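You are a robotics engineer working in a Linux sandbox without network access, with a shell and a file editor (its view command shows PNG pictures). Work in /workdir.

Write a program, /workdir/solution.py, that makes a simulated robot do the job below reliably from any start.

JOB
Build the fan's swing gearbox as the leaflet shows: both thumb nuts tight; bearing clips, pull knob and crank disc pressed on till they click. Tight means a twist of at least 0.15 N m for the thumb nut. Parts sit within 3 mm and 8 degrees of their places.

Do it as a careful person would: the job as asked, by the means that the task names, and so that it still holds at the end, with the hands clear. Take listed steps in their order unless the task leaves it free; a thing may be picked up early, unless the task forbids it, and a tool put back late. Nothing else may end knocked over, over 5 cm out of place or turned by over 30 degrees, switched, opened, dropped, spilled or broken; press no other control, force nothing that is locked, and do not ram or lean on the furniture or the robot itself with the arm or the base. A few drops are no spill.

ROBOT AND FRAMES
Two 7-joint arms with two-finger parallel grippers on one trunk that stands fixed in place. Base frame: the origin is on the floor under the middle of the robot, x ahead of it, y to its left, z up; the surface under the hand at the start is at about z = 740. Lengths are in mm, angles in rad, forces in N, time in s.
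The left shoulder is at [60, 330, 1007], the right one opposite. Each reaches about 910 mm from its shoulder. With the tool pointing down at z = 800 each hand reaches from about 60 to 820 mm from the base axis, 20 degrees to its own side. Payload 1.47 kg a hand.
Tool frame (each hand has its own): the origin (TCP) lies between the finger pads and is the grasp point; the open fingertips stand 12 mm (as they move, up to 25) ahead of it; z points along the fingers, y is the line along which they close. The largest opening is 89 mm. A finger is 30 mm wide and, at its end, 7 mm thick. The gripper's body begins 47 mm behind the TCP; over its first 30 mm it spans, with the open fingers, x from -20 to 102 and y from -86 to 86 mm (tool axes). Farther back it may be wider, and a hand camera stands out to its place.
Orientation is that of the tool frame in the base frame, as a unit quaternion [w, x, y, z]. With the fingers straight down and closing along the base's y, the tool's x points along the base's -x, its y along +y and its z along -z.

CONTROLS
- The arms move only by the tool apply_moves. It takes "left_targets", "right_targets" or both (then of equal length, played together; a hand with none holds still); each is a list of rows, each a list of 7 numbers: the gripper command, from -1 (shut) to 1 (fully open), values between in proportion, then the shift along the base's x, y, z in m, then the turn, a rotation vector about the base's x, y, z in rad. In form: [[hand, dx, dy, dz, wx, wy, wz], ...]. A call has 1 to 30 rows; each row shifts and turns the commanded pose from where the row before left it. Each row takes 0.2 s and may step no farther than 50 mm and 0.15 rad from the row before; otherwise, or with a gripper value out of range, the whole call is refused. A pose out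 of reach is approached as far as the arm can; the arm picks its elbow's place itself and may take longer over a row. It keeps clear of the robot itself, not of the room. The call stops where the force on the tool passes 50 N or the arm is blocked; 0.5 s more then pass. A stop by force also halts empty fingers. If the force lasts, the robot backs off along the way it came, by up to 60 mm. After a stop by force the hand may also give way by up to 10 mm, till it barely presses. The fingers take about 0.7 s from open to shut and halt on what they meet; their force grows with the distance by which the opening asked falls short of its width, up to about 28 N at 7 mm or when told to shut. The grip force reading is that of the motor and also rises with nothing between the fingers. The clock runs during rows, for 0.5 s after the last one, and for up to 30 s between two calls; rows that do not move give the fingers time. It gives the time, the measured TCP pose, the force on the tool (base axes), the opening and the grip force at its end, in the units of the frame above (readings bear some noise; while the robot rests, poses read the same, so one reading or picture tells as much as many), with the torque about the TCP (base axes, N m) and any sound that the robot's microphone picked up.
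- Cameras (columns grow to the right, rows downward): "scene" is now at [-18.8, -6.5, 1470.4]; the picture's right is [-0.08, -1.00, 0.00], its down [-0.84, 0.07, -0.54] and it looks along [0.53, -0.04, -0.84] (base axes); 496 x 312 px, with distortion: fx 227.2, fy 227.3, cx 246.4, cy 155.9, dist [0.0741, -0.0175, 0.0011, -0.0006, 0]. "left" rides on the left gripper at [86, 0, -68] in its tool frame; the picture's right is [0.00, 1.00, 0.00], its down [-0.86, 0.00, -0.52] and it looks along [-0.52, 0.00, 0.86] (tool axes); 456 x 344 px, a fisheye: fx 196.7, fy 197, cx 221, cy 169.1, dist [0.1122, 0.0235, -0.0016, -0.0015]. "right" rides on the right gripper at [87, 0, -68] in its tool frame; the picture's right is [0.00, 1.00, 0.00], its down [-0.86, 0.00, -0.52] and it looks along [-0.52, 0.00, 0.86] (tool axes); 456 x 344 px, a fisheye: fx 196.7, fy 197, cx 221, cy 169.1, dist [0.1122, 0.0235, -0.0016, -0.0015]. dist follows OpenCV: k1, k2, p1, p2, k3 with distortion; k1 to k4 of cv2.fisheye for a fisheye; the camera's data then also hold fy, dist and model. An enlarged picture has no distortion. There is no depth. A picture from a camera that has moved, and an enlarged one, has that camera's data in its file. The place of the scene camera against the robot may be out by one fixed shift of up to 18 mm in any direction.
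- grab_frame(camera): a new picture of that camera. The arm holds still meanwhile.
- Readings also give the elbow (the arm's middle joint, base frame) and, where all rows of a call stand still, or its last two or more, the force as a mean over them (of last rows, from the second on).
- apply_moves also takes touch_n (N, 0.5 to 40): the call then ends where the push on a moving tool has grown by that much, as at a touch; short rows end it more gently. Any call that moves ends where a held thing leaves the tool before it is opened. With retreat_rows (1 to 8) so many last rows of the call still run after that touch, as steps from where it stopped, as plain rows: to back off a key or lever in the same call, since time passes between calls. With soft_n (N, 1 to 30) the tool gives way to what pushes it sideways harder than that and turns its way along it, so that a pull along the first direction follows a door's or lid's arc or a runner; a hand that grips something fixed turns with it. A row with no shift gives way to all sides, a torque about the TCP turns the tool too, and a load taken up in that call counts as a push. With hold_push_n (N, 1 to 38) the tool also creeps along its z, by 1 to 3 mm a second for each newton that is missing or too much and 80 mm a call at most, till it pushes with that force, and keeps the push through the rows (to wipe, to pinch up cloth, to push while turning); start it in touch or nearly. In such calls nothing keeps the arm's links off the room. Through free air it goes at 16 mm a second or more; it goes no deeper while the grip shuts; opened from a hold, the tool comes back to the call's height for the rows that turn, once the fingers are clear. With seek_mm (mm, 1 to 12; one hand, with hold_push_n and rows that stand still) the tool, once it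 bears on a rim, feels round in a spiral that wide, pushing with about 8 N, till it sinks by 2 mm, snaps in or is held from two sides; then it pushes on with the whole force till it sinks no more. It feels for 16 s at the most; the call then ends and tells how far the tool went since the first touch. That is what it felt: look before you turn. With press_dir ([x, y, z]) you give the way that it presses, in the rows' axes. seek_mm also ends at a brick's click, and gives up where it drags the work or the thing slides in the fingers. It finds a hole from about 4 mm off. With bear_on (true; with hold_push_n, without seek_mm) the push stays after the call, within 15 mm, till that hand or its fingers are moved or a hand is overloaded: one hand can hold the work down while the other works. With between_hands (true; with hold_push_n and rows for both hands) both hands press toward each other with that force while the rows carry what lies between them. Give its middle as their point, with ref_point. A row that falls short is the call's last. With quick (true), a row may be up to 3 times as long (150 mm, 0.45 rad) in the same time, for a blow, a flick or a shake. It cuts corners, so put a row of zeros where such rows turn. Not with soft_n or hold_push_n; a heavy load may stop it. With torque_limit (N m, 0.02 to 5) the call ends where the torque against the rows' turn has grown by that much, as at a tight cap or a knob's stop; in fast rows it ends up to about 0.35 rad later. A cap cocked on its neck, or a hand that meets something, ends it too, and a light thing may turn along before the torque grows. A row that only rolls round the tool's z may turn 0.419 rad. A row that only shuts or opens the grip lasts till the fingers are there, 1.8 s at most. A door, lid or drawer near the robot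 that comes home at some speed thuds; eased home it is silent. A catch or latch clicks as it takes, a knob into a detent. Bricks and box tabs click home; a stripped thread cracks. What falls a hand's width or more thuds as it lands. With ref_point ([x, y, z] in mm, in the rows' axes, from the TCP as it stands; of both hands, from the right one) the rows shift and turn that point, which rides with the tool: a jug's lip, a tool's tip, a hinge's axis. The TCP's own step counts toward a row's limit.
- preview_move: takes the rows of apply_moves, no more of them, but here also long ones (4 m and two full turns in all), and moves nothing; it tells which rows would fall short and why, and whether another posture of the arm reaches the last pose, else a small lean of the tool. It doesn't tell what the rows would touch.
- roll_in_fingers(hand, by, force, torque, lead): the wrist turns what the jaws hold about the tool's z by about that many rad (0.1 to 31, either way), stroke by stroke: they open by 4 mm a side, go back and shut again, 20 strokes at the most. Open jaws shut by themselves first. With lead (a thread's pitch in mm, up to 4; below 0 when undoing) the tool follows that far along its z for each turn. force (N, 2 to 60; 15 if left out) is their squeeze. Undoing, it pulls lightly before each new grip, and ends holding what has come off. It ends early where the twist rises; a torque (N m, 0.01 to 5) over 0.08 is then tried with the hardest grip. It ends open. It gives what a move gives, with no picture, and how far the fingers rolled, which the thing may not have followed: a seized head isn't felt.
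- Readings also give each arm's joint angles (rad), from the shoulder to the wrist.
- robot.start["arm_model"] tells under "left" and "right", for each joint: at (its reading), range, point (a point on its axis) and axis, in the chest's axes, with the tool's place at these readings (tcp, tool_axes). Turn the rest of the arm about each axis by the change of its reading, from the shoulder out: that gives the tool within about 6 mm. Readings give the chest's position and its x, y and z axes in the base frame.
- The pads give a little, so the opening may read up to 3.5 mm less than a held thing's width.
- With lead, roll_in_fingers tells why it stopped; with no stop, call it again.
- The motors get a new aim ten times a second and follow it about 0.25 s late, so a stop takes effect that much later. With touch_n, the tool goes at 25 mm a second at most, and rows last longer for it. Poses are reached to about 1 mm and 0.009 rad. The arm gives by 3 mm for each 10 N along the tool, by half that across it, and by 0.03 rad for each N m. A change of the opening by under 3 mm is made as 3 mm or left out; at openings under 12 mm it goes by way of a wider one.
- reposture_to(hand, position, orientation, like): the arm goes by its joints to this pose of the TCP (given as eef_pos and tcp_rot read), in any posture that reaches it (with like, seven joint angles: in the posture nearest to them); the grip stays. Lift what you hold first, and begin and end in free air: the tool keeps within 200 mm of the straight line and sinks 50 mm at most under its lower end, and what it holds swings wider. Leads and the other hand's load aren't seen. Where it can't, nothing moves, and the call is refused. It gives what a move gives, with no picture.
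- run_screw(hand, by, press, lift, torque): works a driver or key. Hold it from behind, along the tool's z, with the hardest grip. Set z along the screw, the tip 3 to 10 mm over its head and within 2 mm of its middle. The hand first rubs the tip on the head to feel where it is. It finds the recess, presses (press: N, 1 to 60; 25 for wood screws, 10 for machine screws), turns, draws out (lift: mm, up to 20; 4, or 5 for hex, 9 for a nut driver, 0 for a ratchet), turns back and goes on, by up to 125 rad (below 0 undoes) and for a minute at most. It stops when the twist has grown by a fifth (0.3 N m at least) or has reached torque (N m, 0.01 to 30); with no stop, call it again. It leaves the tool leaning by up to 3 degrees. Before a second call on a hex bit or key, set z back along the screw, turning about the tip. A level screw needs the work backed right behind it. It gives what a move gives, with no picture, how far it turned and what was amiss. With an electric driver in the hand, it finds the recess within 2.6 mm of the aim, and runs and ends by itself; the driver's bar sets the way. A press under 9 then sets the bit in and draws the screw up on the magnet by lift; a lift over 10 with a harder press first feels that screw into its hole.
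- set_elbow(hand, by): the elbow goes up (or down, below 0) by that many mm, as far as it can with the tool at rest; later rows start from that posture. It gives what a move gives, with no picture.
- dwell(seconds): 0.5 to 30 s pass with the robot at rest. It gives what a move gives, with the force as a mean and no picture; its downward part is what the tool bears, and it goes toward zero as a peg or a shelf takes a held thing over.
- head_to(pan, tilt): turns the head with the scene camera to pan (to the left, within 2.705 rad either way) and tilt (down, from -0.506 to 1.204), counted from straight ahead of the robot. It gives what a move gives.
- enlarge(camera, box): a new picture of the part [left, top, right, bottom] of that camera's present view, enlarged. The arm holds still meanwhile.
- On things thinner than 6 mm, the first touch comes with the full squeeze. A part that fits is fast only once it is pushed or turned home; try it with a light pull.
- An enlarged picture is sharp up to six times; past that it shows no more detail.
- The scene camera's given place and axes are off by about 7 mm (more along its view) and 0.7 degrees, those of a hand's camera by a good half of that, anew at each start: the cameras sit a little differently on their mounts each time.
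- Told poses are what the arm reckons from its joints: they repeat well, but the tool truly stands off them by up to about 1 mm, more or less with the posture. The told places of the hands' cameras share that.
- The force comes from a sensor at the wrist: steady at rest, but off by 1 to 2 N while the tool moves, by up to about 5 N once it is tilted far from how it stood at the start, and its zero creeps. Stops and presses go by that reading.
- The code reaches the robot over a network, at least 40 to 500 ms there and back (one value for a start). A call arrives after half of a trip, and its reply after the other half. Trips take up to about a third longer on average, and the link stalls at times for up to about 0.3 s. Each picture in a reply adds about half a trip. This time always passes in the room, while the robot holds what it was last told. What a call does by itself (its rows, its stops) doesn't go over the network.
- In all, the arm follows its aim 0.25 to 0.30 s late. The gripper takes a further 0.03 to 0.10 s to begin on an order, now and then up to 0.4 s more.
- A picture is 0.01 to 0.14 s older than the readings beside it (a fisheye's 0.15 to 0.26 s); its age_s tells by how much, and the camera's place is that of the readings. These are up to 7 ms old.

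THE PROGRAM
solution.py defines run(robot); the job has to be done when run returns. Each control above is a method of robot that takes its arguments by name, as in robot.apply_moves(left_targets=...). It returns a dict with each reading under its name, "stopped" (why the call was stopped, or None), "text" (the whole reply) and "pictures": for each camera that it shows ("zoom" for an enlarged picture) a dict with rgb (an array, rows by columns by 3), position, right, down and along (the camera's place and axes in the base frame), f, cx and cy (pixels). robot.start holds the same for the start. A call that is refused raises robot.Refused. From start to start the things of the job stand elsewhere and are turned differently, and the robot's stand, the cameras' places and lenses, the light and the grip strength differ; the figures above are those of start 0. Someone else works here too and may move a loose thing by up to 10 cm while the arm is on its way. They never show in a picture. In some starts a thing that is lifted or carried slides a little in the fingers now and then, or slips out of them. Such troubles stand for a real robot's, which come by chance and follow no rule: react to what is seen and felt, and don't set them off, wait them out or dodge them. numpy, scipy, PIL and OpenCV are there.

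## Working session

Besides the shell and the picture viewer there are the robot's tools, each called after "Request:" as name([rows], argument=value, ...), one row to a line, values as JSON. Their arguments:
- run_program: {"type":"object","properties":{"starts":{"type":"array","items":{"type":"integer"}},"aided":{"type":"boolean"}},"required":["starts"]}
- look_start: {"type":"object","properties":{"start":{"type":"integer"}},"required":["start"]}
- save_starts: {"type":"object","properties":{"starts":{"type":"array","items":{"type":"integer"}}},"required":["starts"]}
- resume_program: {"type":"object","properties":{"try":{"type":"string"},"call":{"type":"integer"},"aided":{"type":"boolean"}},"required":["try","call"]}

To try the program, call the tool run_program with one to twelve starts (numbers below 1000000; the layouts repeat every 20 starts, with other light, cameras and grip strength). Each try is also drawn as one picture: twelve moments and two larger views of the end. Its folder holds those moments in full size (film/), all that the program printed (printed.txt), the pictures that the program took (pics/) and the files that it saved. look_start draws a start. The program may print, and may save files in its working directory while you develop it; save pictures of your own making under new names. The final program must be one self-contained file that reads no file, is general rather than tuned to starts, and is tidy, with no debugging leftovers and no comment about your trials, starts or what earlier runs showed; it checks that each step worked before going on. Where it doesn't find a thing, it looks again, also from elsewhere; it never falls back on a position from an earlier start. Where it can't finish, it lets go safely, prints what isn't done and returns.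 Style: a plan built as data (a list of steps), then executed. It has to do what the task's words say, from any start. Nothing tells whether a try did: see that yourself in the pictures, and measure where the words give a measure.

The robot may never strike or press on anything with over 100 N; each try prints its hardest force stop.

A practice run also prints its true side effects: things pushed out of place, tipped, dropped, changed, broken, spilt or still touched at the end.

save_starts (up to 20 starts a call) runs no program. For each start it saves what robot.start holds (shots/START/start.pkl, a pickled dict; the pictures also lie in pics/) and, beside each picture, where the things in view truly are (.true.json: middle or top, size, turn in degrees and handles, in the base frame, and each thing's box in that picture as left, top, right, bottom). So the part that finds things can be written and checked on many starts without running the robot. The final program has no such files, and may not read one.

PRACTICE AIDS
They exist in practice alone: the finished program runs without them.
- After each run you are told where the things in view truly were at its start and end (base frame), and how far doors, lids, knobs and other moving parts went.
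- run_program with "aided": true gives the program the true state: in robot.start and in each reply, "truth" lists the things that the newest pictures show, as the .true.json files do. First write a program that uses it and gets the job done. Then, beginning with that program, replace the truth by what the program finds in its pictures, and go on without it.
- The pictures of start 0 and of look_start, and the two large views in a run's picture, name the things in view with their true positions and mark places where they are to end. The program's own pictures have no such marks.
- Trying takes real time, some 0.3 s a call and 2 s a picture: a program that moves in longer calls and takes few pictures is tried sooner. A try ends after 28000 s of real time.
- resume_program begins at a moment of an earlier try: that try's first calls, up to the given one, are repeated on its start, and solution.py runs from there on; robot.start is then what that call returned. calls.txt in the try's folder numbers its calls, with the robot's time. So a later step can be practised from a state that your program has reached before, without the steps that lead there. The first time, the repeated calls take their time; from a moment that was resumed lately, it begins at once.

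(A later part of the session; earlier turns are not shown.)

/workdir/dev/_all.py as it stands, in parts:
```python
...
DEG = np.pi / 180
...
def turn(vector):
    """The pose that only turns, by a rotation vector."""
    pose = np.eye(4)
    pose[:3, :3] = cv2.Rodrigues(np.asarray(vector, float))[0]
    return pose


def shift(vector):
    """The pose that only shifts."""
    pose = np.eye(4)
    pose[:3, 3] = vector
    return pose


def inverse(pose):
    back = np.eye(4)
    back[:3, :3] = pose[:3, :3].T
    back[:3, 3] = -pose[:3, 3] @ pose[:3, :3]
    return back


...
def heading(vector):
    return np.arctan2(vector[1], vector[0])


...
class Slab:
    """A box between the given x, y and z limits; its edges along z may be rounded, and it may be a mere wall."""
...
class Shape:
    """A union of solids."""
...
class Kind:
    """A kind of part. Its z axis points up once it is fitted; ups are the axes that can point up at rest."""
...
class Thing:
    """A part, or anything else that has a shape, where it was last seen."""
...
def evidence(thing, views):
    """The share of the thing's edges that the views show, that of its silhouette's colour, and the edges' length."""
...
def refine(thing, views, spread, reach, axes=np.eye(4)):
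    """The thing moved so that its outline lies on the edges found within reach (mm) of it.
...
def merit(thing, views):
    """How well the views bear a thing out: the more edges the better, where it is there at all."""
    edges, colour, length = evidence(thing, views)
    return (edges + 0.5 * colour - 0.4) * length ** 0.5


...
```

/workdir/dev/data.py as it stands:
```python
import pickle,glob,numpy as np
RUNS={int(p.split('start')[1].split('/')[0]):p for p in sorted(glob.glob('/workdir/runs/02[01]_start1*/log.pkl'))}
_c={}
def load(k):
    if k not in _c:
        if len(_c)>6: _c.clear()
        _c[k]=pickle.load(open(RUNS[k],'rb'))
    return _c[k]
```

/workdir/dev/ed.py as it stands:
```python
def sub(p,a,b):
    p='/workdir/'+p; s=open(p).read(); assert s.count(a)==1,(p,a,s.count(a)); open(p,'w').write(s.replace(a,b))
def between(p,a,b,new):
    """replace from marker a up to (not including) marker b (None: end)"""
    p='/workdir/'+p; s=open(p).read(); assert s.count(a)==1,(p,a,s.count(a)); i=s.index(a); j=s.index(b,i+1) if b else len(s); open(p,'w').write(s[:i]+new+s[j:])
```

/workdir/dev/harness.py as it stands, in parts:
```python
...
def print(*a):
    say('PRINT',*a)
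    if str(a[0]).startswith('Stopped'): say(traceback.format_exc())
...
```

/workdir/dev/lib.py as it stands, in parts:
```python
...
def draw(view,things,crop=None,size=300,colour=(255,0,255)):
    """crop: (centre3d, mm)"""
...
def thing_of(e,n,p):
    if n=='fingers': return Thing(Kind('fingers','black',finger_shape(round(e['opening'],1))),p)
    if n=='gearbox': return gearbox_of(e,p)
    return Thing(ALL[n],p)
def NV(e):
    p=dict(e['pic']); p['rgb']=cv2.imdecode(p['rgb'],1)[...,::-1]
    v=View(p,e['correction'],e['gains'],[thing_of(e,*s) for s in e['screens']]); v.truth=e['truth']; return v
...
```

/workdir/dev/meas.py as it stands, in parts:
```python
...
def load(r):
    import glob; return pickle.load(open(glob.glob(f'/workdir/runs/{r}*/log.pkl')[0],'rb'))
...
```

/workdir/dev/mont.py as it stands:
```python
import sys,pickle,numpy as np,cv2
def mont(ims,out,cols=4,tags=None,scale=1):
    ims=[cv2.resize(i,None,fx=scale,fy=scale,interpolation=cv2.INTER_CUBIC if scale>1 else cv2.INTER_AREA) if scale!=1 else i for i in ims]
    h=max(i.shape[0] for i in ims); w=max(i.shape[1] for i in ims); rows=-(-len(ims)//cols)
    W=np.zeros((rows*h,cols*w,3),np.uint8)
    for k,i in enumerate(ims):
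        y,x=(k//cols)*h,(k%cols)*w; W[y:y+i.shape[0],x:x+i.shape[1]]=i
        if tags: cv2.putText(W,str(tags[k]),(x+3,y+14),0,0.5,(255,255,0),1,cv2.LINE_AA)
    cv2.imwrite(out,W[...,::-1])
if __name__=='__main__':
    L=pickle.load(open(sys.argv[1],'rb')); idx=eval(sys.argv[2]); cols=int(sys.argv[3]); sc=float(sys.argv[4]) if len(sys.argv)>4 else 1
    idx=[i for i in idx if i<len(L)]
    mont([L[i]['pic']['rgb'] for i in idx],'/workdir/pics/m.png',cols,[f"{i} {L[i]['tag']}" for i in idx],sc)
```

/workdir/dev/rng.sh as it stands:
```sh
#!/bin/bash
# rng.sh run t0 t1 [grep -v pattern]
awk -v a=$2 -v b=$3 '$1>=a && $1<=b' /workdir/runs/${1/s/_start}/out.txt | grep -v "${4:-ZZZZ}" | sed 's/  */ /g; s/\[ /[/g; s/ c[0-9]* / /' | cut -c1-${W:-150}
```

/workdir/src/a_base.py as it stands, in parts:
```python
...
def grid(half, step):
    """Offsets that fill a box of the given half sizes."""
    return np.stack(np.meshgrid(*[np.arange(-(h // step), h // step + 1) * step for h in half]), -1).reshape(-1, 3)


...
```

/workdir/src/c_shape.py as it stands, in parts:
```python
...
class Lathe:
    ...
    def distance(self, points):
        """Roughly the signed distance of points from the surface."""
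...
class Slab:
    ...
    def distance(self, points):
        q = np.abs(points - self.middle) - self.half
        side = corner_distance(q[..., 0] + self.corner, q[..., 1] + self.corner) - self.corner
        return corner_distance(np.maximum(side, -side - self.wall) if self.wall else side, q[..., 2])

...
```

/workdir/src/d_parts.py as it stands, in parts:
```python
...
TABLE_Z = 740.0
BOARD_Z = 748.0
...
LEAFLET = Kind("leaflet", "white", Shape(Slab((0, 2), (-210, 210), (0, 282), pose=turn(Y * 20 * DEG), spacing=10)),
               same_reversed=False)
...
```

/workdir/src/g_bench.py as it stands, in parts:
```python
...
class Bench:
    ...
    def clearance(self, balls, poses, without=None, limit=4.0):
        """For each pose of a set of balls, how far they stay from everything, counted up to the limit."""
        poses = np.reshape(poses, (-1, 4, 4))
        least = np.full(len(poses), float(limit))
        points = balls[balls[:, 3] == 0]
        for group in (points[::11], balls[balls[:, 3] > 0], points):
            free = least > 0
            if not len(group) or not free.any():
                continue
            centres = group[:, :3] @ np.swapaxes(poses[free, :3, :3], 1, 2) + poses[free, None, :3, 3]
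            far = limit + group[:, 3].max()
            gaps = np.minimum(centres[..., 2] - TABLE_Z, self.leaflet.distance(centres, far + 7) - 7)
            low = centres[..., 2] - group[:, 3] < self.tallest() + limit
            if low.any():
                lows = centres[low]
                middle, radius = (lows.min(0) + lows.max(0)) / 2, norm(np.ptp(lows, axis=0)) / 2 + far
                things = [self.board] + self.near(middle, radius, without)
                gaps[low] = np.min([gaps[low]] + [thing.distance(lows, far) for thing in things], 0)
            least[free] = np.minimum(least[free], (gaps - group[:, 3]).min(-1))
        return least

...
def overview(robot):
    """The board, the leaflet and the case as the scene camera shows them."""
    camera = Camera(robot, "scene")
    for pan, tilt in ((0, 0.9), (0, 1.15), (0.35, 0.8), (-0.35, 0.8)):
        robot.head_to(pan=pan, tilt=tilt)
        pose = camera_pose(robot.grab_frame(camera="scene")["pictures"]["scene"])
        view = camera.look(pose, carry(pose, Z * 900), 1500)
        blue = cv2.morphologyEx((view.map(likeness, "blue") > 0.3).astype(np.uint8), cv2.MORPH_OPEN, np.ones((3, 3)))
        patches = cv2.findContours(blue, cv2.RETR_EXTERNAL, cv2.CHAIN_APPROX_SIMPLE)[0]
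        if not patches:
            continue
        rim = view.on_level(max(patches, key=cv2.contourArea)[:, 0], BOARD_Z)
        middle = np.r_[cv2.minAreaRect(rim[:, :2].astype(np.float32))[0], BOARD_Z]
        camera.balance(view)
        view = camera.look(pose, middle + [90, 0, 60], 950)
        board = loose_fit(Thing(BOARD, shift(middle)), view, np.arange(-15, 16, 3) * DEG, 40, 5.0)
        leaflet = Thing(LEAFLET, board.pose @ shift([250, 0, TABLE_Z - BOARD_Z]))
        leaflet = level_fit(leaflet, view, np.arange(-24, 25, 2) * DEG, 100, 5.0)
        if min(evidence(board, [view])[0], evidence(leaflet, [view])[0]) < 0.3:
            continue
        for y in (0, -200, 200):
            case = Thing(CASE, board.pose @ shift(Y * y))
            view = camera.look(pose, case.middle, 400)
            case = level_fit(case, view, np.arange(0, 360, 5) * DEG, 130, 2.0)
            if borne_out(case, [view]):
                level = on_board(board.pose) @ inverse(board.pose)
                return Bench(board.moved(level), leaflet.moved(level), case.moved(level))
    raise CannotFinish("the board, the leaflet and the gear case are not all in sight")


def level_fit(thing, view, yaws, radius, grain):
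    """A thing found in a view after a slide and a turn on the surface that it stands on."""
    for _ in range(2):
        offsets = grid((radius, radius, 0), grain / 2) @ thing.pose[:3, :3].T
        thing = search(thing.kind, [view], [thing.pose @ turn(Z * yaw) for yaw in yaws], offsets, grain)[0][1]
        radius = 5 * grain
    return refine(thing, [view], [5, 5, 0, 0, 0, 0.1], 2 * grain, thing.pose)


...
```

View /workdir/pics/m.png

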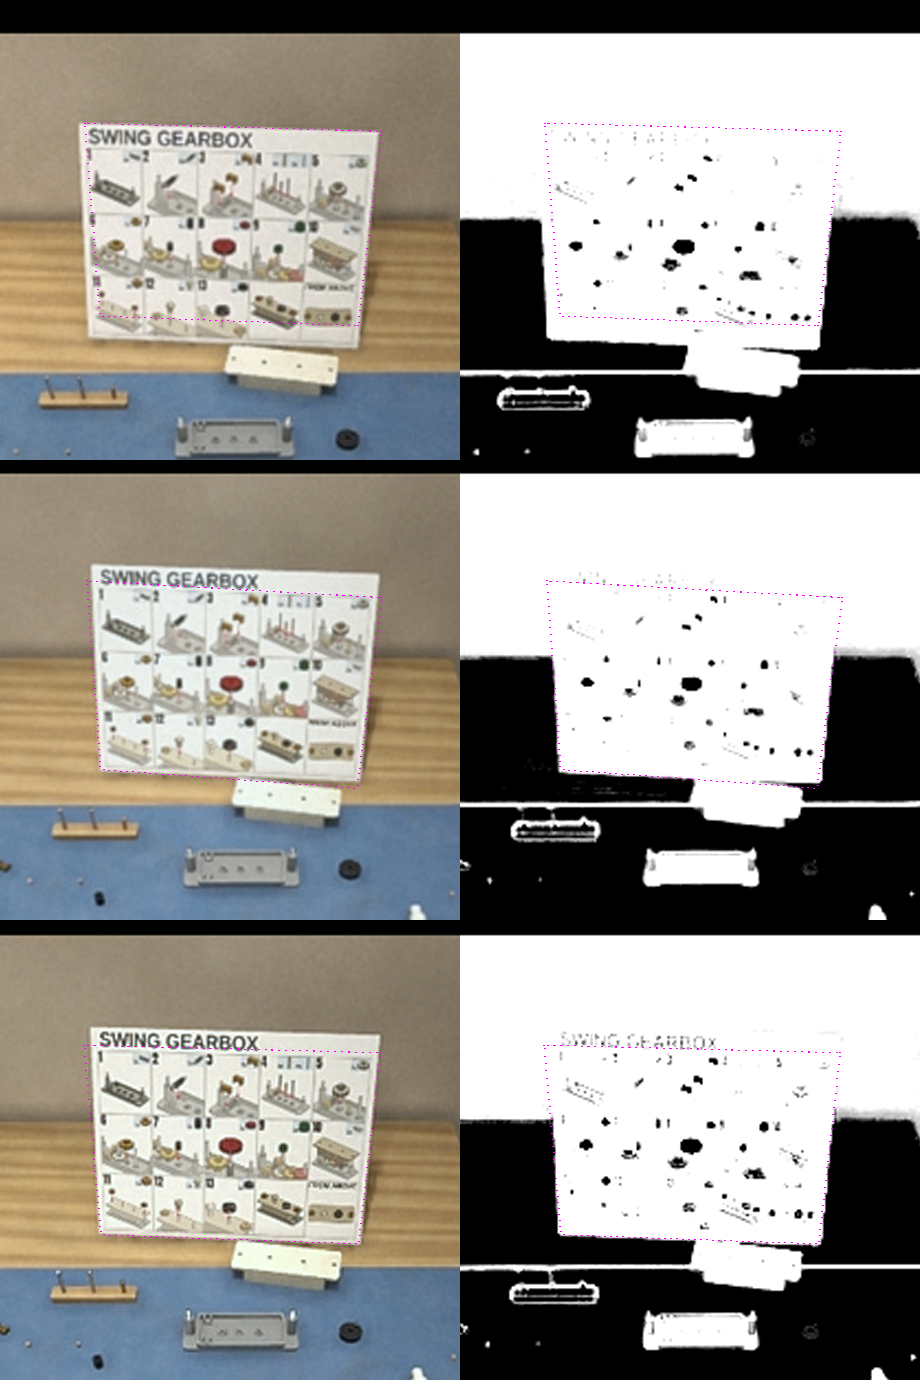

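```bash
cd /workdir/dev && cat > t_leaf3.py <<'E'
from lib import *
D=pickle.load(open('leaf.pkl','rb'))
seen={}
for run,e in D:
    s=int(run.split('start')[1])
    if run not in('046_start319','039_start279'): seen[s%20]=e
S=[(NV(e),thing_of(e,*e['fits'][0]),thing_of(e,*e['fits'][1])) for k,e in sorted(seen.items())]
def kind(tilt,h,w=210): return Kind("leaflet","white",Shape(Slab((0,2),(-w,w),(0,h),pose=turn(Y*tilt*DEG),spacing=10)),same_reversed=False)
for tilt in (15,20,25,30,35):
    r=[]
    for h in (282,290,297,305,312,320,330):
        K=kind(tilt,h)
        ev=[evidence(refine(Thing(K,l.pose),[v],[5,5,0,0,0,.1],10,l.pose),[v])[0] for v,b,l in S]
        r.append('%.2f/%.2f'%(np.mean(ev),np.min(ev)))
    print(tilt,r,flush=True)
ims=[draw(v,[l],(l.middle,620),300) for v,b,l in S[:15]]
mont(ims,'/workdir/pics/m.png',5)
E
time python3 t_leaf3.py
```

```text
15 ['0.48/0.42', '0.49/0.35', '0.35/0.28', '0.48/0.36', '0.68/0.45', '0.37/0.28', '0.32/0.26']
20 ['0.62/0.55', '0.40/0.34', '0.48/0.37', '0.70/0.49', '0.53/0.34', '0.37/0.30', '0.37/0.30']
25 ['0.64/0.60', '0.48/0.43', '0.64/0.61', '0.90/0.86', '0.53/0.42', '0.46/0.42', '0.45/0.41']
30 ['0.56/0.52', '0.44/0.35', '0.58/0.50', '0.80/0.74', '0.54/0.43', '0.46/0.35', '0.46/0.35']
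35 ['0.64/0.49', '0.53/0.48', '0.60/0.52', '0.71/0.56', '0.58/0.50', '0.51/0.47', '0.50/0.46']
real	0m5.513s
user	0m5.489s
sys	0m0.122s
```

View /workdir/pics/m.png

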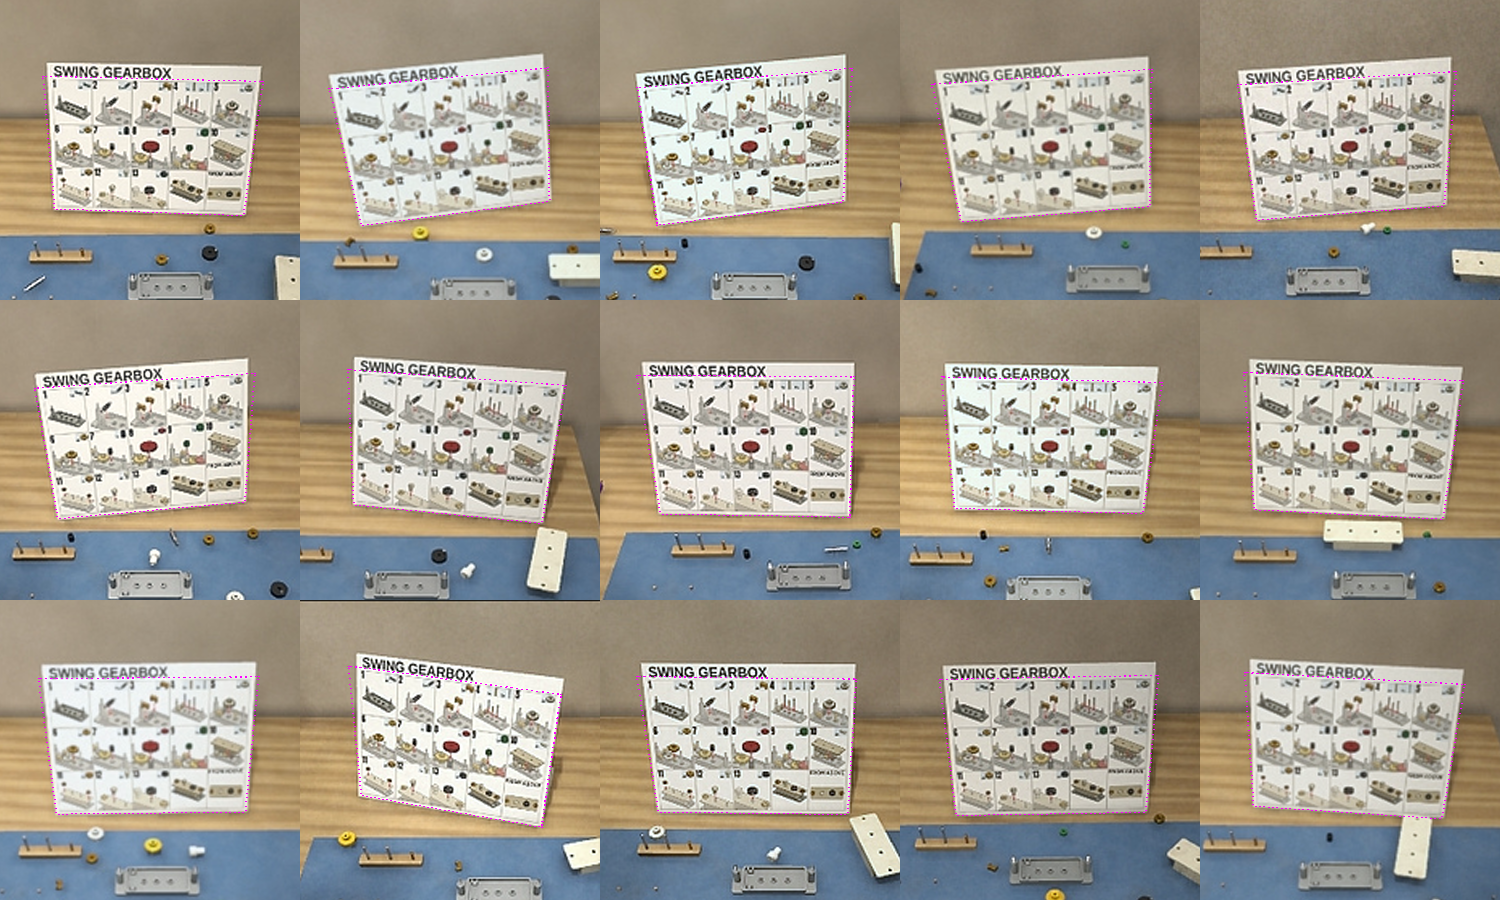

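```bash
cd /workdir/dev && cat > t_leaf4.py <<'E'
exec(open('t_leaf3.py').read().split('for tilt in')[0])
for w in (209,210,211):
  for tilt in (24,25,26,27):
    r=[]
    for h in (302,303,304,305,306,307):
        K=kind(tilt,h,w)
        ev=[evidence(refine(Thing(K,l.pose),[v],[5,5,0,0,0,.1],10,l.pose),[v])[0] for v,b,l in S]
        r.append('%.3f/%.2f'%(np.mean(ev),np.min(ev)))
    print(w,tilt,r,flush=True)
E
python3 t_leaf4.py; grep -n "leaflet" ../src/*.py | grep -v g_bench
```

```text
209 24 ['0.685/0.58', '0.774/0.63', '0.839/0.74', '0.873/0.81', '0.876/0.83', '0.846/0.75']
209 25 ['0.709/0.62', '0.798/0.72', '0.857/0.80', '0.888/0.86', '0.884/0.84', '0.848/0.76']
209 26 ['0.712/0.62', '0.800/0.72', '0.857/0.80', '0.885/0.84', '0.878/0.82', '0.840/0.77']
209 27 ['0.702/0.61', '0.784/0.69', '0.837/0.74', '0.862/0.75', '0.854/0.74', '0.818/0.72']
210 24 ['0.698/0.55', '0.783/0.64', '0.843/0.75', '0.872/0.82', '0.869/0.79', '0.834/0.71']
210 25 ['0.736/0.63', '0.820/0.72', '0.874/0.80', '0.899/0.86', '0.889/0.82', '0.847/0.73']
210 26 ['0.753/0.67', '0.837/0.77', '0.890/0.84', '0.914/0.89', '0.900/0.85', '0.856/0.76']
210 27 ['0.747/0.64', '0.832/0.75', '0.886/0.82', '0.910/0.84', '0.897/0.83', '0.854/0.78']
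211 24 ['0.704/0.61', '0.776/0.66', '0.830/0.75', '0.855/0.79', '0.847/0.75', '0.808/0.67']
211 25 ['0.746/0.63', '0.821/0.73', '0.869/0.81', '0.887/0.83', '0.871/0.77', '0.824/0.68']
211 26 ['0.778/0.69', '0.853/0.79', '0.900/0.85', '0.916/0.87', '0.896/0.81', '0.845/0.72']
211 27 ['0.791/0.71', '0.867/0.81', '0.915/0.88', '0.933/0.90', '0.912/0.85', '0.862/0.76']
../src/a_base.py:1:"""Builds the fan's swing gearbox as its leaflet shows.
../src/d_parts.py:151:LEAFLET = Kind("leaflet", "white", Shape(Slab((0, 2), (-210, 210), (0, 282), pose=turn(Y * 20 * DEG), spacing=10)),
../src/i_crew.py:147:        """Takes a better sight of the case as one of the board and the leaflet, too."""
../src/i_crew.py:150:        bench.board, bench.leaflet = bench.board.moved(slide), bench.leaflet.moved(slide)
../src/i_crew.py:165:        bench.leaflet = bench.leaflet.moved(board.pose @ inverse(bench.board.pose))
```

```bash
cd /workdir && python3 - <<'E'
exec(open('/workdir/dev/ed.py').read())
sub('src/d_parts.py','(-210, 210), (0, 282), pose=turn(Y * 20 * DEG)','(-211, 211), (0, 305), pose=turn(Y * 27 * DEG)')
sub('src/g_bench.py','''            gaps = np.minimum(centres[..., 2] - TABLE_Z, self.leaflet.distance(centres, far + 7) - 7)
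''','''            heights = centres[..., 2] - TABLE_Z
            berth = np.interp(heights, (0, 250, 300), (7, 37, 20))
            gaps = np.minimum(heights, self.leaflet.distance(centres, far + 37) - berth)
''')
sub('src/g_bench.py','''        if min(evidence(board, [view])[0], evidence(leaflet, [view])[0]) < 0.3:''','''        if evidence(board, [view])[0] < 0.3 or evidence(leaflet, [view])[0] < 0.6:''')
E
grep -n "def distance" -A14 src/c_shape.py | tail -22
cd dev; cat > t_leaf5.py <<'E'
from lib import *
D=pickle.load(open('leaf.pkl','rb'))
rows={}
for run,e in D:
    v=NV(e); b=thing_of(e,*e['fits'][0])
    l=Thing(LEAFLET, b.pose @ shift([250, 0, TABLE_Z - BOARD_Z]))
    l=level_fit(l, v, np.arange(-24, 25, 2) * DEG, 100, 5.0)
    rel=inverse(b.pose)@l.pose; yaw=heading(rel[:3,0])/DEG
    s=int(run.split('start')[1])
    rows.setdefault(s%20,[]).append((rel[0,3],rel[1,3],yaw,*evidence(l,[v])[:2],evidence(b,[v])[0]))
for k in sorted(rows):
    a=np.array(rows[k]); print(k,len(a),a.min(0),a.max(0))
E
python3 t_leaf5.py
```

```text
89-            if not self.corner or np.prod((across * quadrant)[:2]) >= 0:
90-                middle = centre + self.corner * np.abs(across) * quadrant
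91-                found.append(strokes(middle - self.rise, middle + self.rise, self.spacing))
92-        return np.vstack(found)
93-
94-
--
123:    def distance(self, points, limit):
124-        """The signed distance of points from the shape, counted no further than the limit."""
125-        nearest = np.full(points.shape[:-1], float(limit))
126-        for solid, (middle, half) in zip(self.solids, self.bounds):
127-            near = (np.abs(points - middle) < half + limit).all(-1)
128-            if near.any():
129-                nearest[near] = np.minimum(nearest[near], solid.distance(carry(inverse(solid.pose), points[near])))
130-        return nearest
131-
132-    def edges(self, eye):
133-        found = [(solid.pose, solid.edges(carry(inverse(solid.pose), eye))) for solid in self.solids]
134-        return np.vstack([np.hstack([carry(pose, rows[:, :3]), rows[:, 3:6] @ pose[:3, :3].T, rows[:, 6:]])
135-                          for pose, rows in found])
136-
137-    def hides(self, points, eye):
0 10 [246.51  34.62  -3.15   0.92   0.28   0.73] [248.23  36.37  -2.76   0.95   0.42   0.79]
1 12 [262.66  42.11  10.75   0.9    0.24   0.68] [266.06  45.14  11.09   0.95   0.41   0.78]
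2 4 [252.    -5.9   10.89   0.9    0.32   0.74] [253.51  -5.19  11.14   0.95   0.43   0.77]
3 9 [234.75 113.31   6.43   0.88   0.31   0.72] [236.67 114.27   6.67   0.94   0.36   0.81]
4 10 [232.89 -54.19   5.6    0.87   0.28   0.69] [235.57 -52.25   5.79   0.95   0.36   0.75]
5 6 [237.62  -6.52   6.73   0.89   0.36   0.76] [238.28  -5.1    6.82   0.93   0.41   0.79]
6 5 [251.49 -76.43  -7.71   0.89   0.32   0.71] [253.39 -74.4   -7.5    0.95   0.38   0.78]
7 6 [176.49 124.22  -3.21   0.51   0.3    0.61] [235.81 128.35  -2.21   0.94   0.41   0.74]
8 7 [253.34  -0.52  -1.26   0.88   0.35   0.74] [254.32   1.06  -0.87   0.93   0.44   0.79]
9 3 [252.45  47.82  -3.82   0.93   0.34   0.66] [254.62  48.15  -3.63   0.94   0.38   0.75]
10 3 [234.73  11.26   0.94   0.93   0.21   0.73] [235.89  11.98   1.12   0.95   0.46   0.82]
11 5 [254.7  114.22 -12.8    0.91   0.35   0.72] [256.55 115.06 -12.66   0.92   0.42   0.78]
12 6 [230.67  54.7   -0.2    0.87   0.33   0.69] [232.08  55.46   0.01   0.95   0.43   0.8 ]
13 8 [204.19  -2.93  -2.57   0.46   0.27   0.67] [212.51   2.92   0.55   0.95   0.46   0.78]
14 6 [222.52 -17.    -4.41   0.92   0.32   0.71] [223.69 -16.02  -4.36   0.93   0.38   0.74]
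15 3 [240.96  23.22   3.48   0.94   0.29   0.7 ] [242.    23.78   3.68   0.95   0.39   0.74]
16 7 [259.52 -48.89  -2.48   0.92   0.3    0.69] [260.92 -48.03  -2.33   0.95   0.49   0.72]
17 7 [270.63   2.01 -10.92   0.86   0.3    0.71] [273.53   4.19 -10.53   0.94   0.41   0.78]
18 6 [246.44  69.21  -1.3    0.88   0.21   0.73] [248.87  70.73  -1.01   0.95   0.4    0.8 ]
19 6 [250.11  17.46  -3.95   0.9    0.24   0.68] [252.25  18.55  -3.72   0.92   0.39   0.75]
```

```bash
cd /workdir && python3 - <<'E'
exec(open('/workdir/dev/ed.py').read())
sub('src/g_bench.py','''        leaflet = Thing(LEAFLET, board.pose @ shift([250, 0, TABLE_Z - BOARD_Z]))
        leaflet = level_fit(leaflet, view, np.arange(-24, 25, 2) * DEG, 100, 5.0)
''','''        leaflet = leaflet_behind(board, view)
''')
sub('src/g_bench.py','''def level_fit(thing''','''def leaflet_behind(board, view):
    """The best fit of the leaflet standing on the table behind the board."""
    feet = grid((70, 140, 0), 70) + [250, 0, TABLE_Z - BOARD_Z]
    fits = [level_fit(Thing(LEAFLET, board.pose @ shift(foot)), view, np.arange(-24, 25, 2) * DEG, 40, 5.0)
            for foot in feet]
    return max(fits, key=lambda fit: merit(fit, [view]))


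def level_fit(thing''')
sub('dev/t_leaf5.py','''    l=Thing(LEAFLET, b.pose @ shift([250, 0, TABLE_Z - BOARD_Z]))
    l=level_fit(l, v, np.arange(-24, 25, 2) * DEG, 100, 5.0)
''','''    l=leaflet_behind(b,v)
''')
E
grep -n "def grid" -A6 src/a_base.py; cd dev; time python3 t_leaf5.py; grep -n "level_fit" harness.py
```

```text
113:def grid(half, step):
114-    """Offsets that fill a box of the given half sizes."""
115-    return np.stack(np.meshgrid(*[np.arange(-(h // step), h // step + 1) * step for h in half]), -1).reshape(-1, 3)
116-
117-
118-SPINS = np.array([turn(Z * 15 * DEG * k) for k in range(24)])
119-
0 10 [246.51  34.62  -3.15   0.92   0.28   0.73] [248.21  36.37  -2.77   0.95   0.42   0.79]
1 12 [262.66  42.11  10.75   0.9    0.24   0.68] [266.06  45.14  11.09   0.95   0.41   0.78]
2 4 [252.    -5.89  10.88   0.9    0.32   0.74] [253.51  -5.19  11.14   0.95   0.43   0.77]
3 9 [234.75 113.33   6.43   0.88   0.31   0.72] [236.67 114.27   6.67   0.94   0.36   0.81]
4 10 [232.89 -54.19   5.6    0.87   0.28   0.69] [235.6  -52.26   5.79   0.95   0.36   0.75]
5 6 [237.62  -6.52   6.73   0.89   0.36   0.76] [238.27  -5.1    6.82   0.93   0.41   0.79]
6 5 [251.42 -76.42  -7.71   0.89   0.33   0.71] [253.38 -74.31  -7.54   0.95   0.38   0.78]
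7 6 [234.1  124.21  -2.39   0.92   0.3    0.61] [235.81 124.8   -2.18   0.94   0.41   0.74]
8 7 [253.27  -0.51  -1.26   0.88   0.35   0.74] [254.32   1.06  -0.88   0.93   0.44   0.79]
9 3 [252.44  47.83  -3.82   0.93   0.34   0.66] [254.61  48.15  -3.63   0.94   0.38   0.75]
10 3 [234.73  11.32   0.94   0.93   0.21   0.73] [235.89  12.     1.1    0.95   0.46   0.82]
11 5 [254.71 114.22 -12.8    0.91   0.35   0.72] [256.55 115.06 -12.66   0.92   0.42   0.78]
12 6 [230.62  54.7   -0.2    0.87   0.33   0.69] [232.08  55.47   0.01   0.95   0.43   0.8 ]
13 8 [211.43  -2.94   0.29   0.94   0.3    0.67] [212.98  -1.48   0.55   0.95   0.46   0.78]
14 6 [222.53 -17.    -4.4    0.92   0.32   0.71] [223.72 -16.02  -4.37   0.93   0.38   0.74]
15 3 [240.94  23.22   3.48   0.94   0.29   0.7 ] [242.02  23.79   3.68   0.95   0.39   0.74]
16 7 [259.52 -48.89  -2.47   0.92   0.3    0.69] [260.92 -48.03  -2.33   0.95   0.49   0.72]
17 7 [270.62   2.01 -10.93   0.86   0.3    0.71] [273.53   4.22 -10.53   0.94   0.41   0.78]
18 6 [246.43  69.21  -1.33   0.88   0.21   0.73] [248.86  70.72  -1.01   0.95   0.4    0.8 ]
19 6 [250.08  17.48  -3.95   0.9    0.24   0.68] [252.24  18.55  -3.72   0.92   0.39   0.75]
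57:hook(G,'level_fit',lambda r,t,*a: say('  level_fit',desc(r,[a[1]]),'%.1fs'%t))
real	5m7.897s
user	5m4.695s
sys	0m0.391s
```

```bash
cd /workdir && cat src/i_crew.py
```

```text
# ---------------------------------------------------------------- getting about and finding things

class Scout:
    """Moves the hands over the table, one at a time, and keeps the bench's record up to date."""

    def __init__(self, robot):
        self.robot = robot
        self.sounds = []
        self.hands = [Hand(robot, side, self.sounds) for side in ("left", "right")]
        self.hand = self.hands[0]
        self.bench = None
        self.surveys = 0
        self.last_place = None

    @contextmanager
    def trying(self, words):
        """Reports a setback, and lets the work go on."""
        try:
            yield
        except (Setback, self.robot.Refused) as setback:
            print(f"Trying to {words}: {setback}.")

    def get_ready(self):
        """Parks the arms, finds the board and the case, and calibrates the hands' cameras on the case."""
        for hand in self.hands:
            above = upright(hand.aim, max(hand.aim[2, 3], hand.parking[2, 3]))
            hand.move(line(hand.aim, above, 40) + line(above, hand.parking, 45, hand.sweep_to(hand.parking)))
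        self.bench = overview(self.robot)
        for hand in self.hands:
            self.calibrate(hand)
        self.survey()

    def use(self, hand):
        """Makes a hand the working one, and parks the other."""
        if hand is not self.hand:
            self.travel(self.hand.parking)
            self.hand = hand

    def balls(self):
        """The working hand with its load."""
        balls = hand_balls(round(self.hand.opening))
        if self.hand.load:
            points = self.hand.load.points[::3]
            balls = np.r_[balls, np.c_[points, np.zeros(len(points))]]
        return balls

    def cruising_height(self, tool):
        """The height of the TCP at which the hand and its load pass over everything, tilted or not."""
        balls = self.balls()
        tilts = line(upright(tool, tool[2, 3]), tool, 50) + [upright(tool, 0)]
        return self.bench.tallest() + 12 - min((balls[:, :3] @ pose[2, :3] - balls[:, 3]).min() for pose in tilts)

    def raised(self, tool, extra=0.0):
        return shift(Z * max(self.cruising_height(tool) + extra - tool[2, 3], 0)) @ tool

    def way_to(self, goal):
        """Up, across with the tool pointing down, and down to a goal; the tool tilts only on the spot."""
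        hand = self.hand
        if gap_between(hand.aim, goal) < 12:
            return line(hand.aim, goal, 6)
        stride = 25 if hand.load else 45
        for extra in (0, 40, 90, 150, 230):
            start, end = self.raised(hand.aim, extra), self.raised(goal, extra)
            first, last = levelled(start, hand.shoulder), levelled(end, hand.shoulder)
            legs = [line(start, first, stride), line(first, last, stride, hand.sweep_to(last)), line(last, end, stride)]
            if gap_between(start, end) < 1:
                return line(hand.aim, goal, 20)
            if self.bench.clearance(self.balls(), np.array(sum(legs, []))).min() > 0:
                legs = [line(hand.aim, start, 20), *legs, line(end, goal, 20)]
                return [pose for leg in legs for pose in leg + leg[-1:] * (len(leg) > 1)]
        raise Setback("there is no free way for the hand")

    def travel(self, goal):
        if not (self.hand.move(self.way_to(goal)) and self.hand.straighten()):
            self.hand.untangle()
            if not self.hand.move(self.way_to(goal)):
                self.hand.fall_short(goal)

    def rise(self):
        self.travel(self.raised(self.hand.aim))

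    def stations(self, place, heights, aheads):
        """A hand, and tool poses from which its camera, at one of the heights, has a place the given ways ahead."""
        found, rank = [], 0
        for aside, height, ways in itertools.product((0, 0.7, -0.7), heights, aheads):
            for hand in [self.hand] if self.hand.load else self.hands:
                seen = hand.mount[:3, 3] + [[-way, aside * height, height] for way in ways]
                balls = self.balls() if hand is self.hand else hand_balls(round(hand.opening))
                for spin in () if hand.load_hides(seen) else SPINS:
                    poses = [with_point_at(spin @ attitude(0), point, place) for point in seen]
                    cost = max(map(hand.strain, poses))
                    if cost < 4 and self.bench.clearance(balls, np.array(poses), limit=15).min() > 10:
                        cost += 0.3 * rank + 0.3 * abs(hand.sweep_to(poses[0])) + (hand is not self.hand)
                        found.append((cost, hand, poses))
            if found and min(cost for cost, _, _ in found) < 1.2 + 0.3 * rank:
                break
            rank += bool(found)
        if not found:
            raise Setback("a place is out of the cameras' reach")
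        return min(found, key=lambda choice: choice[0])[1:]

    def views_of(self, place, size, heights, aheads, screens=()):
        hand, poses = self.stations(place, heights, aheads)
        self.use(hand)
        views = []
        for pose in poses:
            self.travel(pose)
            views.append(self.look(place, size, screens))
        return views

    def look(self, place, size, screens=()):
        hand = self.hand
        return hand.look(place, size, [*screens] + ([hand.load.moved(hand.pose)] if hand.load else []))

    def wide_view(self, place, size):
        return self.views_of(np.r_[place[:2], BOARD_Z], size, (330, 280), ([100], [60], [170], [240]))[0]

    def calibrate(self, hand):
        """Works out how a hand's camera really sits, from views of the case all round."""
        bench = self.bench
        self.use(hand)
        for height in (135, 165, 150):
            views, cases = [], []
            for yaw, tilt in ((90, 0), (90, -25), (45, 0), (150, 0), (-150, 0), (-90, 0)):
                pose = shift(bench.gearbox.pose[:3, 3] + Z * height) @ attitude(hand.sense * yaw * DEG, tilt * DEG)
                if posture(hand.side, pose)[0] > 3 or bench.clearance(self.balls(), pose, limit=25)[0] < 20:
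                    continue
                self.travel(pose)
                view = hand.look(carry(bench.gearbox.pose, Z * 15), 200 if views else 240)
                hand.camera.balance(view)
                yaws, radius = ([0], 25) if views else ([0, 3, -3, 177, 180, 183], 40)
                case = loose_fit(bench.gearbox, view, np.array(yaws) * DEG, radius, 1.0)
                if evidence(case, [view])[0] > 0.55:
                    if not views:
                        self.follow_case(case.pose)
                    views.append(view)
                    cases.append(case)
            if len(views) >= 4:
                correction, case, misfit = hand_eye(views, cases)
                if misfit < 0.45:
                    hand.camera.correction = correction
                    self.follow_case(case)
                    return
        raise CannotFinish(f"the {hand.side} camera does not show the gear case clearly")

    def follow_case(self, pose):
        """Takes a better sight of the case as one of the board and the leaflet, too."""
        bench = self.bench
        slide = shift((pose[:3, 3] - bench.gearbox.pose[:3, 3]) * [1, 1, 0])
        bench.board, bench.leaflet = bench.board.moved(slide), bench.leaflet.moved(slide)
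        bench.gearbox.pose = on_board(pose)

    def survey(self, strictness=1.0):
        """Looks over the whole board, each time from other places, and makes a new list of the loose parts."""
        bench = self.bench
        aside = np.array([np.cos(2.4 * self.surveys), np.sin(2.4 * self.surveys), 0]) * 45 * (self.surveys > 0)
        size = 300 if self.surveys else 240
        self.surveys += 1
        views = []
        for row, y in enumerate(np.linspace(-360, 360, 5)):
            for x in (-150, 0, 150)[::(-1) ** row]:
                with self.trying("look over the board"):
                    views.append(self.wide_view(carry(bench.board.pose, [x, y, 0]) + aside, size))
        board = refine(refine(bench.board, views, [5, 5, 0, 0, 0, 0.02], 14), views, [2, 2, 0, 0, 0, 0.01], 3)
        bench.leaflet = bench.leaflet.moved(board.pose @ inverse(bench.board.pose))
        bench.board = board
        bench.loose = []
        self.identify(views, strictness)

    def missing(self):
        """The kinds of which a part is neither fitted, nor held, nor known to lie somewhere."""
        known = [thing.kind for thing in [*self.bench.fitted.values(), *self.bench.loose, self.hand.load] if thing]
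        return [kind for kind in KINDS if known.count(kind) < kind.number]

    def identify(self, views, strictness=1.0):
        """Takes a close look at whatever in the views may be a missing part."""
        for kind in self.missing():
            for place in sightings(self.bench, kind, views)[:7]:
                if kind in self.missing() and all(thing.distance(place[None], 3)[0] > 2 for thing in self.bench.loose):
                    self.inspect(place, kind, strictness=strictness)

    def inspect(self, place, expected, radius=14, strictness=1.0):
        """Looks closely at a place, and records the missing part that lies there, if any."""
        bench, big = self.bench, expected is COVER
        views = []
        with self.trying(f"look for the {expected.name}"):
            views = self.views_of(place, 250 if big else 62 + 2 * radius, (240, 200) if big else (170,),
                                  ([20, 90], [5, 55], [70, 140], [120, 190])[:3 + big], bench.near(place, 45))
        if not views:
            return
        for view in views:
            view.disregard(bench.gearbox)
        on_gearbox = bench.gearbox.distance(place[None], 9)[0] < 8
        highest = bench.tallest() if on_gearbox else BOARD_Z + 6
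        middle = views[0].project(place + grid((14, 14, 0), 1.0))[None]
        found = []
        for kind in sorted(self.missing(), key=lambda kind: kind is not expected):
            may_be = (kind is COVER) == big and sample(views[0].map(likeness, kind.colour), middle).mean() > 0.05
            if kind is expected or may_be:
                score, thing = locate(kind, views, place, 80 if big else radius, highest, bench.has_room,
                                      bench.slopes(place))
                stands_out = thing and (on_gearbox or evidence(thing, views)[1] > 0.08)
                if stands_out and borne_out(thing, views, strictness) and not explained(thing, views, bench.loose):
                    found.append((score, thing))
                    if kind is expected and borne_out(thing, views, 1.3):
                        break
        if found:
            bench.loose.append(highest_scoring(found)[1])

    def review(self, place):
        """Brings the record of all that lies round a place up to date."""
        bench = self.bench
        view = self.wide_view(place, 300)
        if view.shows(bench.gearbox.middle, 60):
            self.find_gearbox(view)
        for thing in [thing for thing in bench.loose if view.shows(thing.points).all()]:
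            if not borne_out(track(thing, [view], 2), [view], 0.7):
                bench.loose.remove(thing)
        self.identify([view])

    def find_gearbox(self, view):
        """Finds the gearbox again in a view or, failing that, in further views of its surroundings."""
        gearbox = self.bench.gearbox
        seen = track(gearbox, [view], 8)
        for aside in (0 * X, 90 * Y, -90 * Y, 80 * X, -80 * X):
            if not borne_out(seen, [view]):
                view = self.wide_view(gearbox.middle + aside, 380)
                seen = level_fit(gearbox.moved(shift(aside)), view, np.arange(-60, 61, 4) * DEG, 120, 2.0)
        if borne_out(seen, [view]):
            gearbox.pose = seen.pose

    def searches(self, kind):
        """Looks for a part ever more widely, and pauses after each look."""
        yield
        if self.last_place is not None:
            yield self.inspect(self.last_place, kind, 22)
            yield self.review(self.last_place)
        yield self.survey()
        for x in (-54, -18, 18, 54):
            yield self.inspect(carry(self.bench.gearbox.pose, [x, 0, 20]), kind, 26, 0.9)
        for strictness in (0.9, 0.8):
            yield self.survey(strictness)

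    def find(self, kind):
        """The nearest loose part of a kind."""
        for _ in self.searches(kind):
            known = [thing for thing in self.bench.loose if thing.kind is kind]
            if known:
                return min(known, key=lambda thing: norm(thing.middle - self.hand.pose[:3, 3]))
        raise CannotFinish(f"the {kind.name} is nowhere in sight")

    def spot(self, thing, place, tool):
        """Finds a thing again, looking down on a place of it with the hand turned about as in a tool pose."""
        hand = self.hand
        self.last_place = place
        level = self.raised(upright(tool, place[2] + 50))
        choices = []
        for yaw, (x, y) in itertools.product((0, 0.7, -0.7, 1.5, -1.5), ((70, 0), (30, 0), (20, 115), (20, -115))):
            pose = with_point_at(turn(Z * yaw) @ level, [x, y, level[2, 3] - place[2]], place)
            if not hand.load_hides(carry(inverse(pose), [place])) and self.bench.clearance(self.balls(), pose)[0] > 3:
                choices.append((max(hand.strain(pose), 1.5) + 0.3 * len(choices), pose))
        pose = min(choices + [(12, None)], key=lambda choice: choice[0])[1]
        if pose is None:
            raise Setback(f"there is no good view of the {thing.kind.name}")
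        self.travel(pose)
        self.bench.gearbox.pose[2, 3] = BOARD_Z
        self.glance(thing, 7, (2, 2, 0, 0, 0, 0.1))

    def glance(self, thing, radius=3, spread=(0.5, 0.5, 0, 0, 0, 0.02), strictness=0.75):
        """Finds a thing again from where the hand is; the new fit is taken if it is borne out so strictly."""
        bench = self.bench
        view = self.look(thing.middle, 1.9 * thing.kind.shape.reach + 30, bench.near(thing.middle, 45, thing))
        if Outline(view, thing).lengths.sum() < 2.5 * thing.kind.shape.reach and radius < 5:
            return
        seen = track(thing, [view], radius, spread + np.r_[Z, 0 * Z] * 0.05 * (thing is bench.gearbox))
        if not borne_out(seen, [view], 0.75):
            bench.forget(thing)
            raise Setback(f"the {thing.kind.name} is not where it was")
        if borne_out(seen, [view], strictness):
            thing.pose = seen.pose
```

```bash
cd /workdir; W=190 dev/rng.sh 046s319 2860 3050 'set_elbow\|then' | head -40; grep "locate steel worm" runs/046_start319/out.txt | awk '$1>3050' | grep "at \[6" | cut -c1-200 | tr -s ' ' | head -20
```

```text
2879 v360 locate steel worm at [507.5 22.4 752.9] lean 0 yaw -250.4 err [0.5 0.4 -0.1] ev [0.31 0.57 386.62] merit 3.9 OK 3.2s
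2891 v362 locate gear spacer at [582.1 193.3 756.4] lean 0 yaw -38.4 err [0.1 0.3 0.4] ev [0.75 0.75 247.24] merit 11.4 OK 1.4s
2891 v362 SURVEY missing [] board [601.96 0.51 748. ] 0.04 leaflet [909.51 8.2 740. ] -3.65 384s
2891 v362 grasp steel worm 2.82 left w47 o61 pitch -0 tip [0. 0. -2.] tool [507.5 22.4 773.9] yaw -70 tilt -0 2.0s
2899 v363 track glance steel worm at [507.4 22.6 752.9] lean 0 yaw -71.0 err [0.4 0.6 -0.1] ev [0.37 0.56 179. ] moved [-0.09 0.11 0. ]
2904 v363 feel free tips [-21.4 -129.4 14.2] miss [-0.1 -0.7 0. ] F [1.2 -0.3 1.9]
2904 v364 track glance steel worm at [507.2 22.5 752.9] lean 0 yaw -70.8 err [0.2 0.5 -0.1] ev [0.36 0.5 172.05] moved [-0.13 -0.09 0. ]
2906 v364 feel free tips [-22.3 -129.3 5.1] miss [0.2 0.3 -0.2] F [1.7 0. 1.9]
2908 v364 opening 46.8 asked 40 N 26.9
2911 v365 load [-0.1 -0. -0.1] pitch 0.0 [0.61 0.48 162.74] err [0.1 -0.1 -0.3]
2911 v365 goal [636.8 47.2 787.9] yaw -90 tilt -0 lean 0 0.0s
2914 v365 STOPPED apply_moves stopped in row 9 (left hand): the held thing left the tool; the commanded pose is now the measured one
2914 v365 PRINT Trying to lay the worm in its bearings: the steel worm slipped from the fingers.
2918 v366 track review gearbox at [637.2 0.8 774.5] lean 0 yaw -90.3 err [0.2 0.8 0.5] ev [0.77 0.96 2195.35] moved [0.39 0.37 0. ]
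2918 v366 track review white worm wheel at [839.8 -109.8 757.7] lean 60 yaw -175.4 err [340.8 -459.8 1.7] ev [0.49 0.25 164.53] moved [-2.42 0.41 0. ]
2918 v366 track review crank disc at [636.2 -153.1 756.9] lean 0 yaw -43.1 err [-0.8 0.9 -0.1] ev [0.79 0.77 236.32] moved [-0.92 0.67 0. ]
2918 v366 track review bearing clip at [510.1 -35.6 752.3] lean 90 yaw 41.0 err [0.1 1.4 0.3] ev [0.68 0.56 150.16] moved [0.07 1.3 0. ]
2918 v366 PRINT Trying to look for the steel worm: a place is out of the cameras' reach.
2925 v368 locate steel worm at [623.5 -13.3 761.9] lean 13 yaw -84.4 err [-0.5 0.7 -1.1] ev [0.6 0.19 287.8 ] merit 4.2 no 2.7s
2932 v369 track review gearbox at [637.5 0.6 774.5] lean 0 yaw -90.3 err [0.5 0.6 0.5] ev [0.77 0.96 2198.44] moved [0.32 -0.18 0. ]
2932 v369 track review white worm wheel at [840.1 -109.3 757.7] lean 60 yaw -176.4 err [341.1 -459.3 1.7] ev [0.49 0.28 174.54] moved [-2.13 0.92 0. ]
2932 v369 track review crank disc at [636.5 -153.2 756.9] lean 0 yaw -42.5 err [-0.5 0.8 -0.1] ev [0.78 0.81 235.27] moved [-0.61 0.55 0. ]
2932 v369 track review bearing clip at [510.4 -35.8 752.3] lean 90 yaw 41.1 err [0.4 1.2 0.3] ev [0.66 0.56 150.21] moved [0.41 1.12 0. ]
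2932 v369 PRINT Trying to look for the steel worm: a place is out of the cameras' reach.
3010 v386 locate gear cover at [764.8 -68.8 761.3] lean 0 yaw 79.7 err [-0.2 0.2 0.3] ev [0.76 0.94 2201.14] merit 38.7 OK 3.6s
3023 v388 locate large red gear at [502.3 -144.7 756.8] lean 0 yaw 3.1 err [0.3 0.3 -0.2] ev [0.74 0.67 475.17] merit 13.5 OK 2.1s
3032 v390 locate yellow double gear at [451.7 116. 759.9] lean 0 yaw -0.0 err [-0.3 0. -0.1] ev [0.65 0.76 583.05] merit 15.1 OK 3.2s
3424 c1334 v434 locate steel worm at [622.6 -8. 763.3] lean 15 yaw -68.9 err [-1.4 6. 0.3] ev [ 0.32 0.19 227.01] merit 0.2 no 3.1s
```

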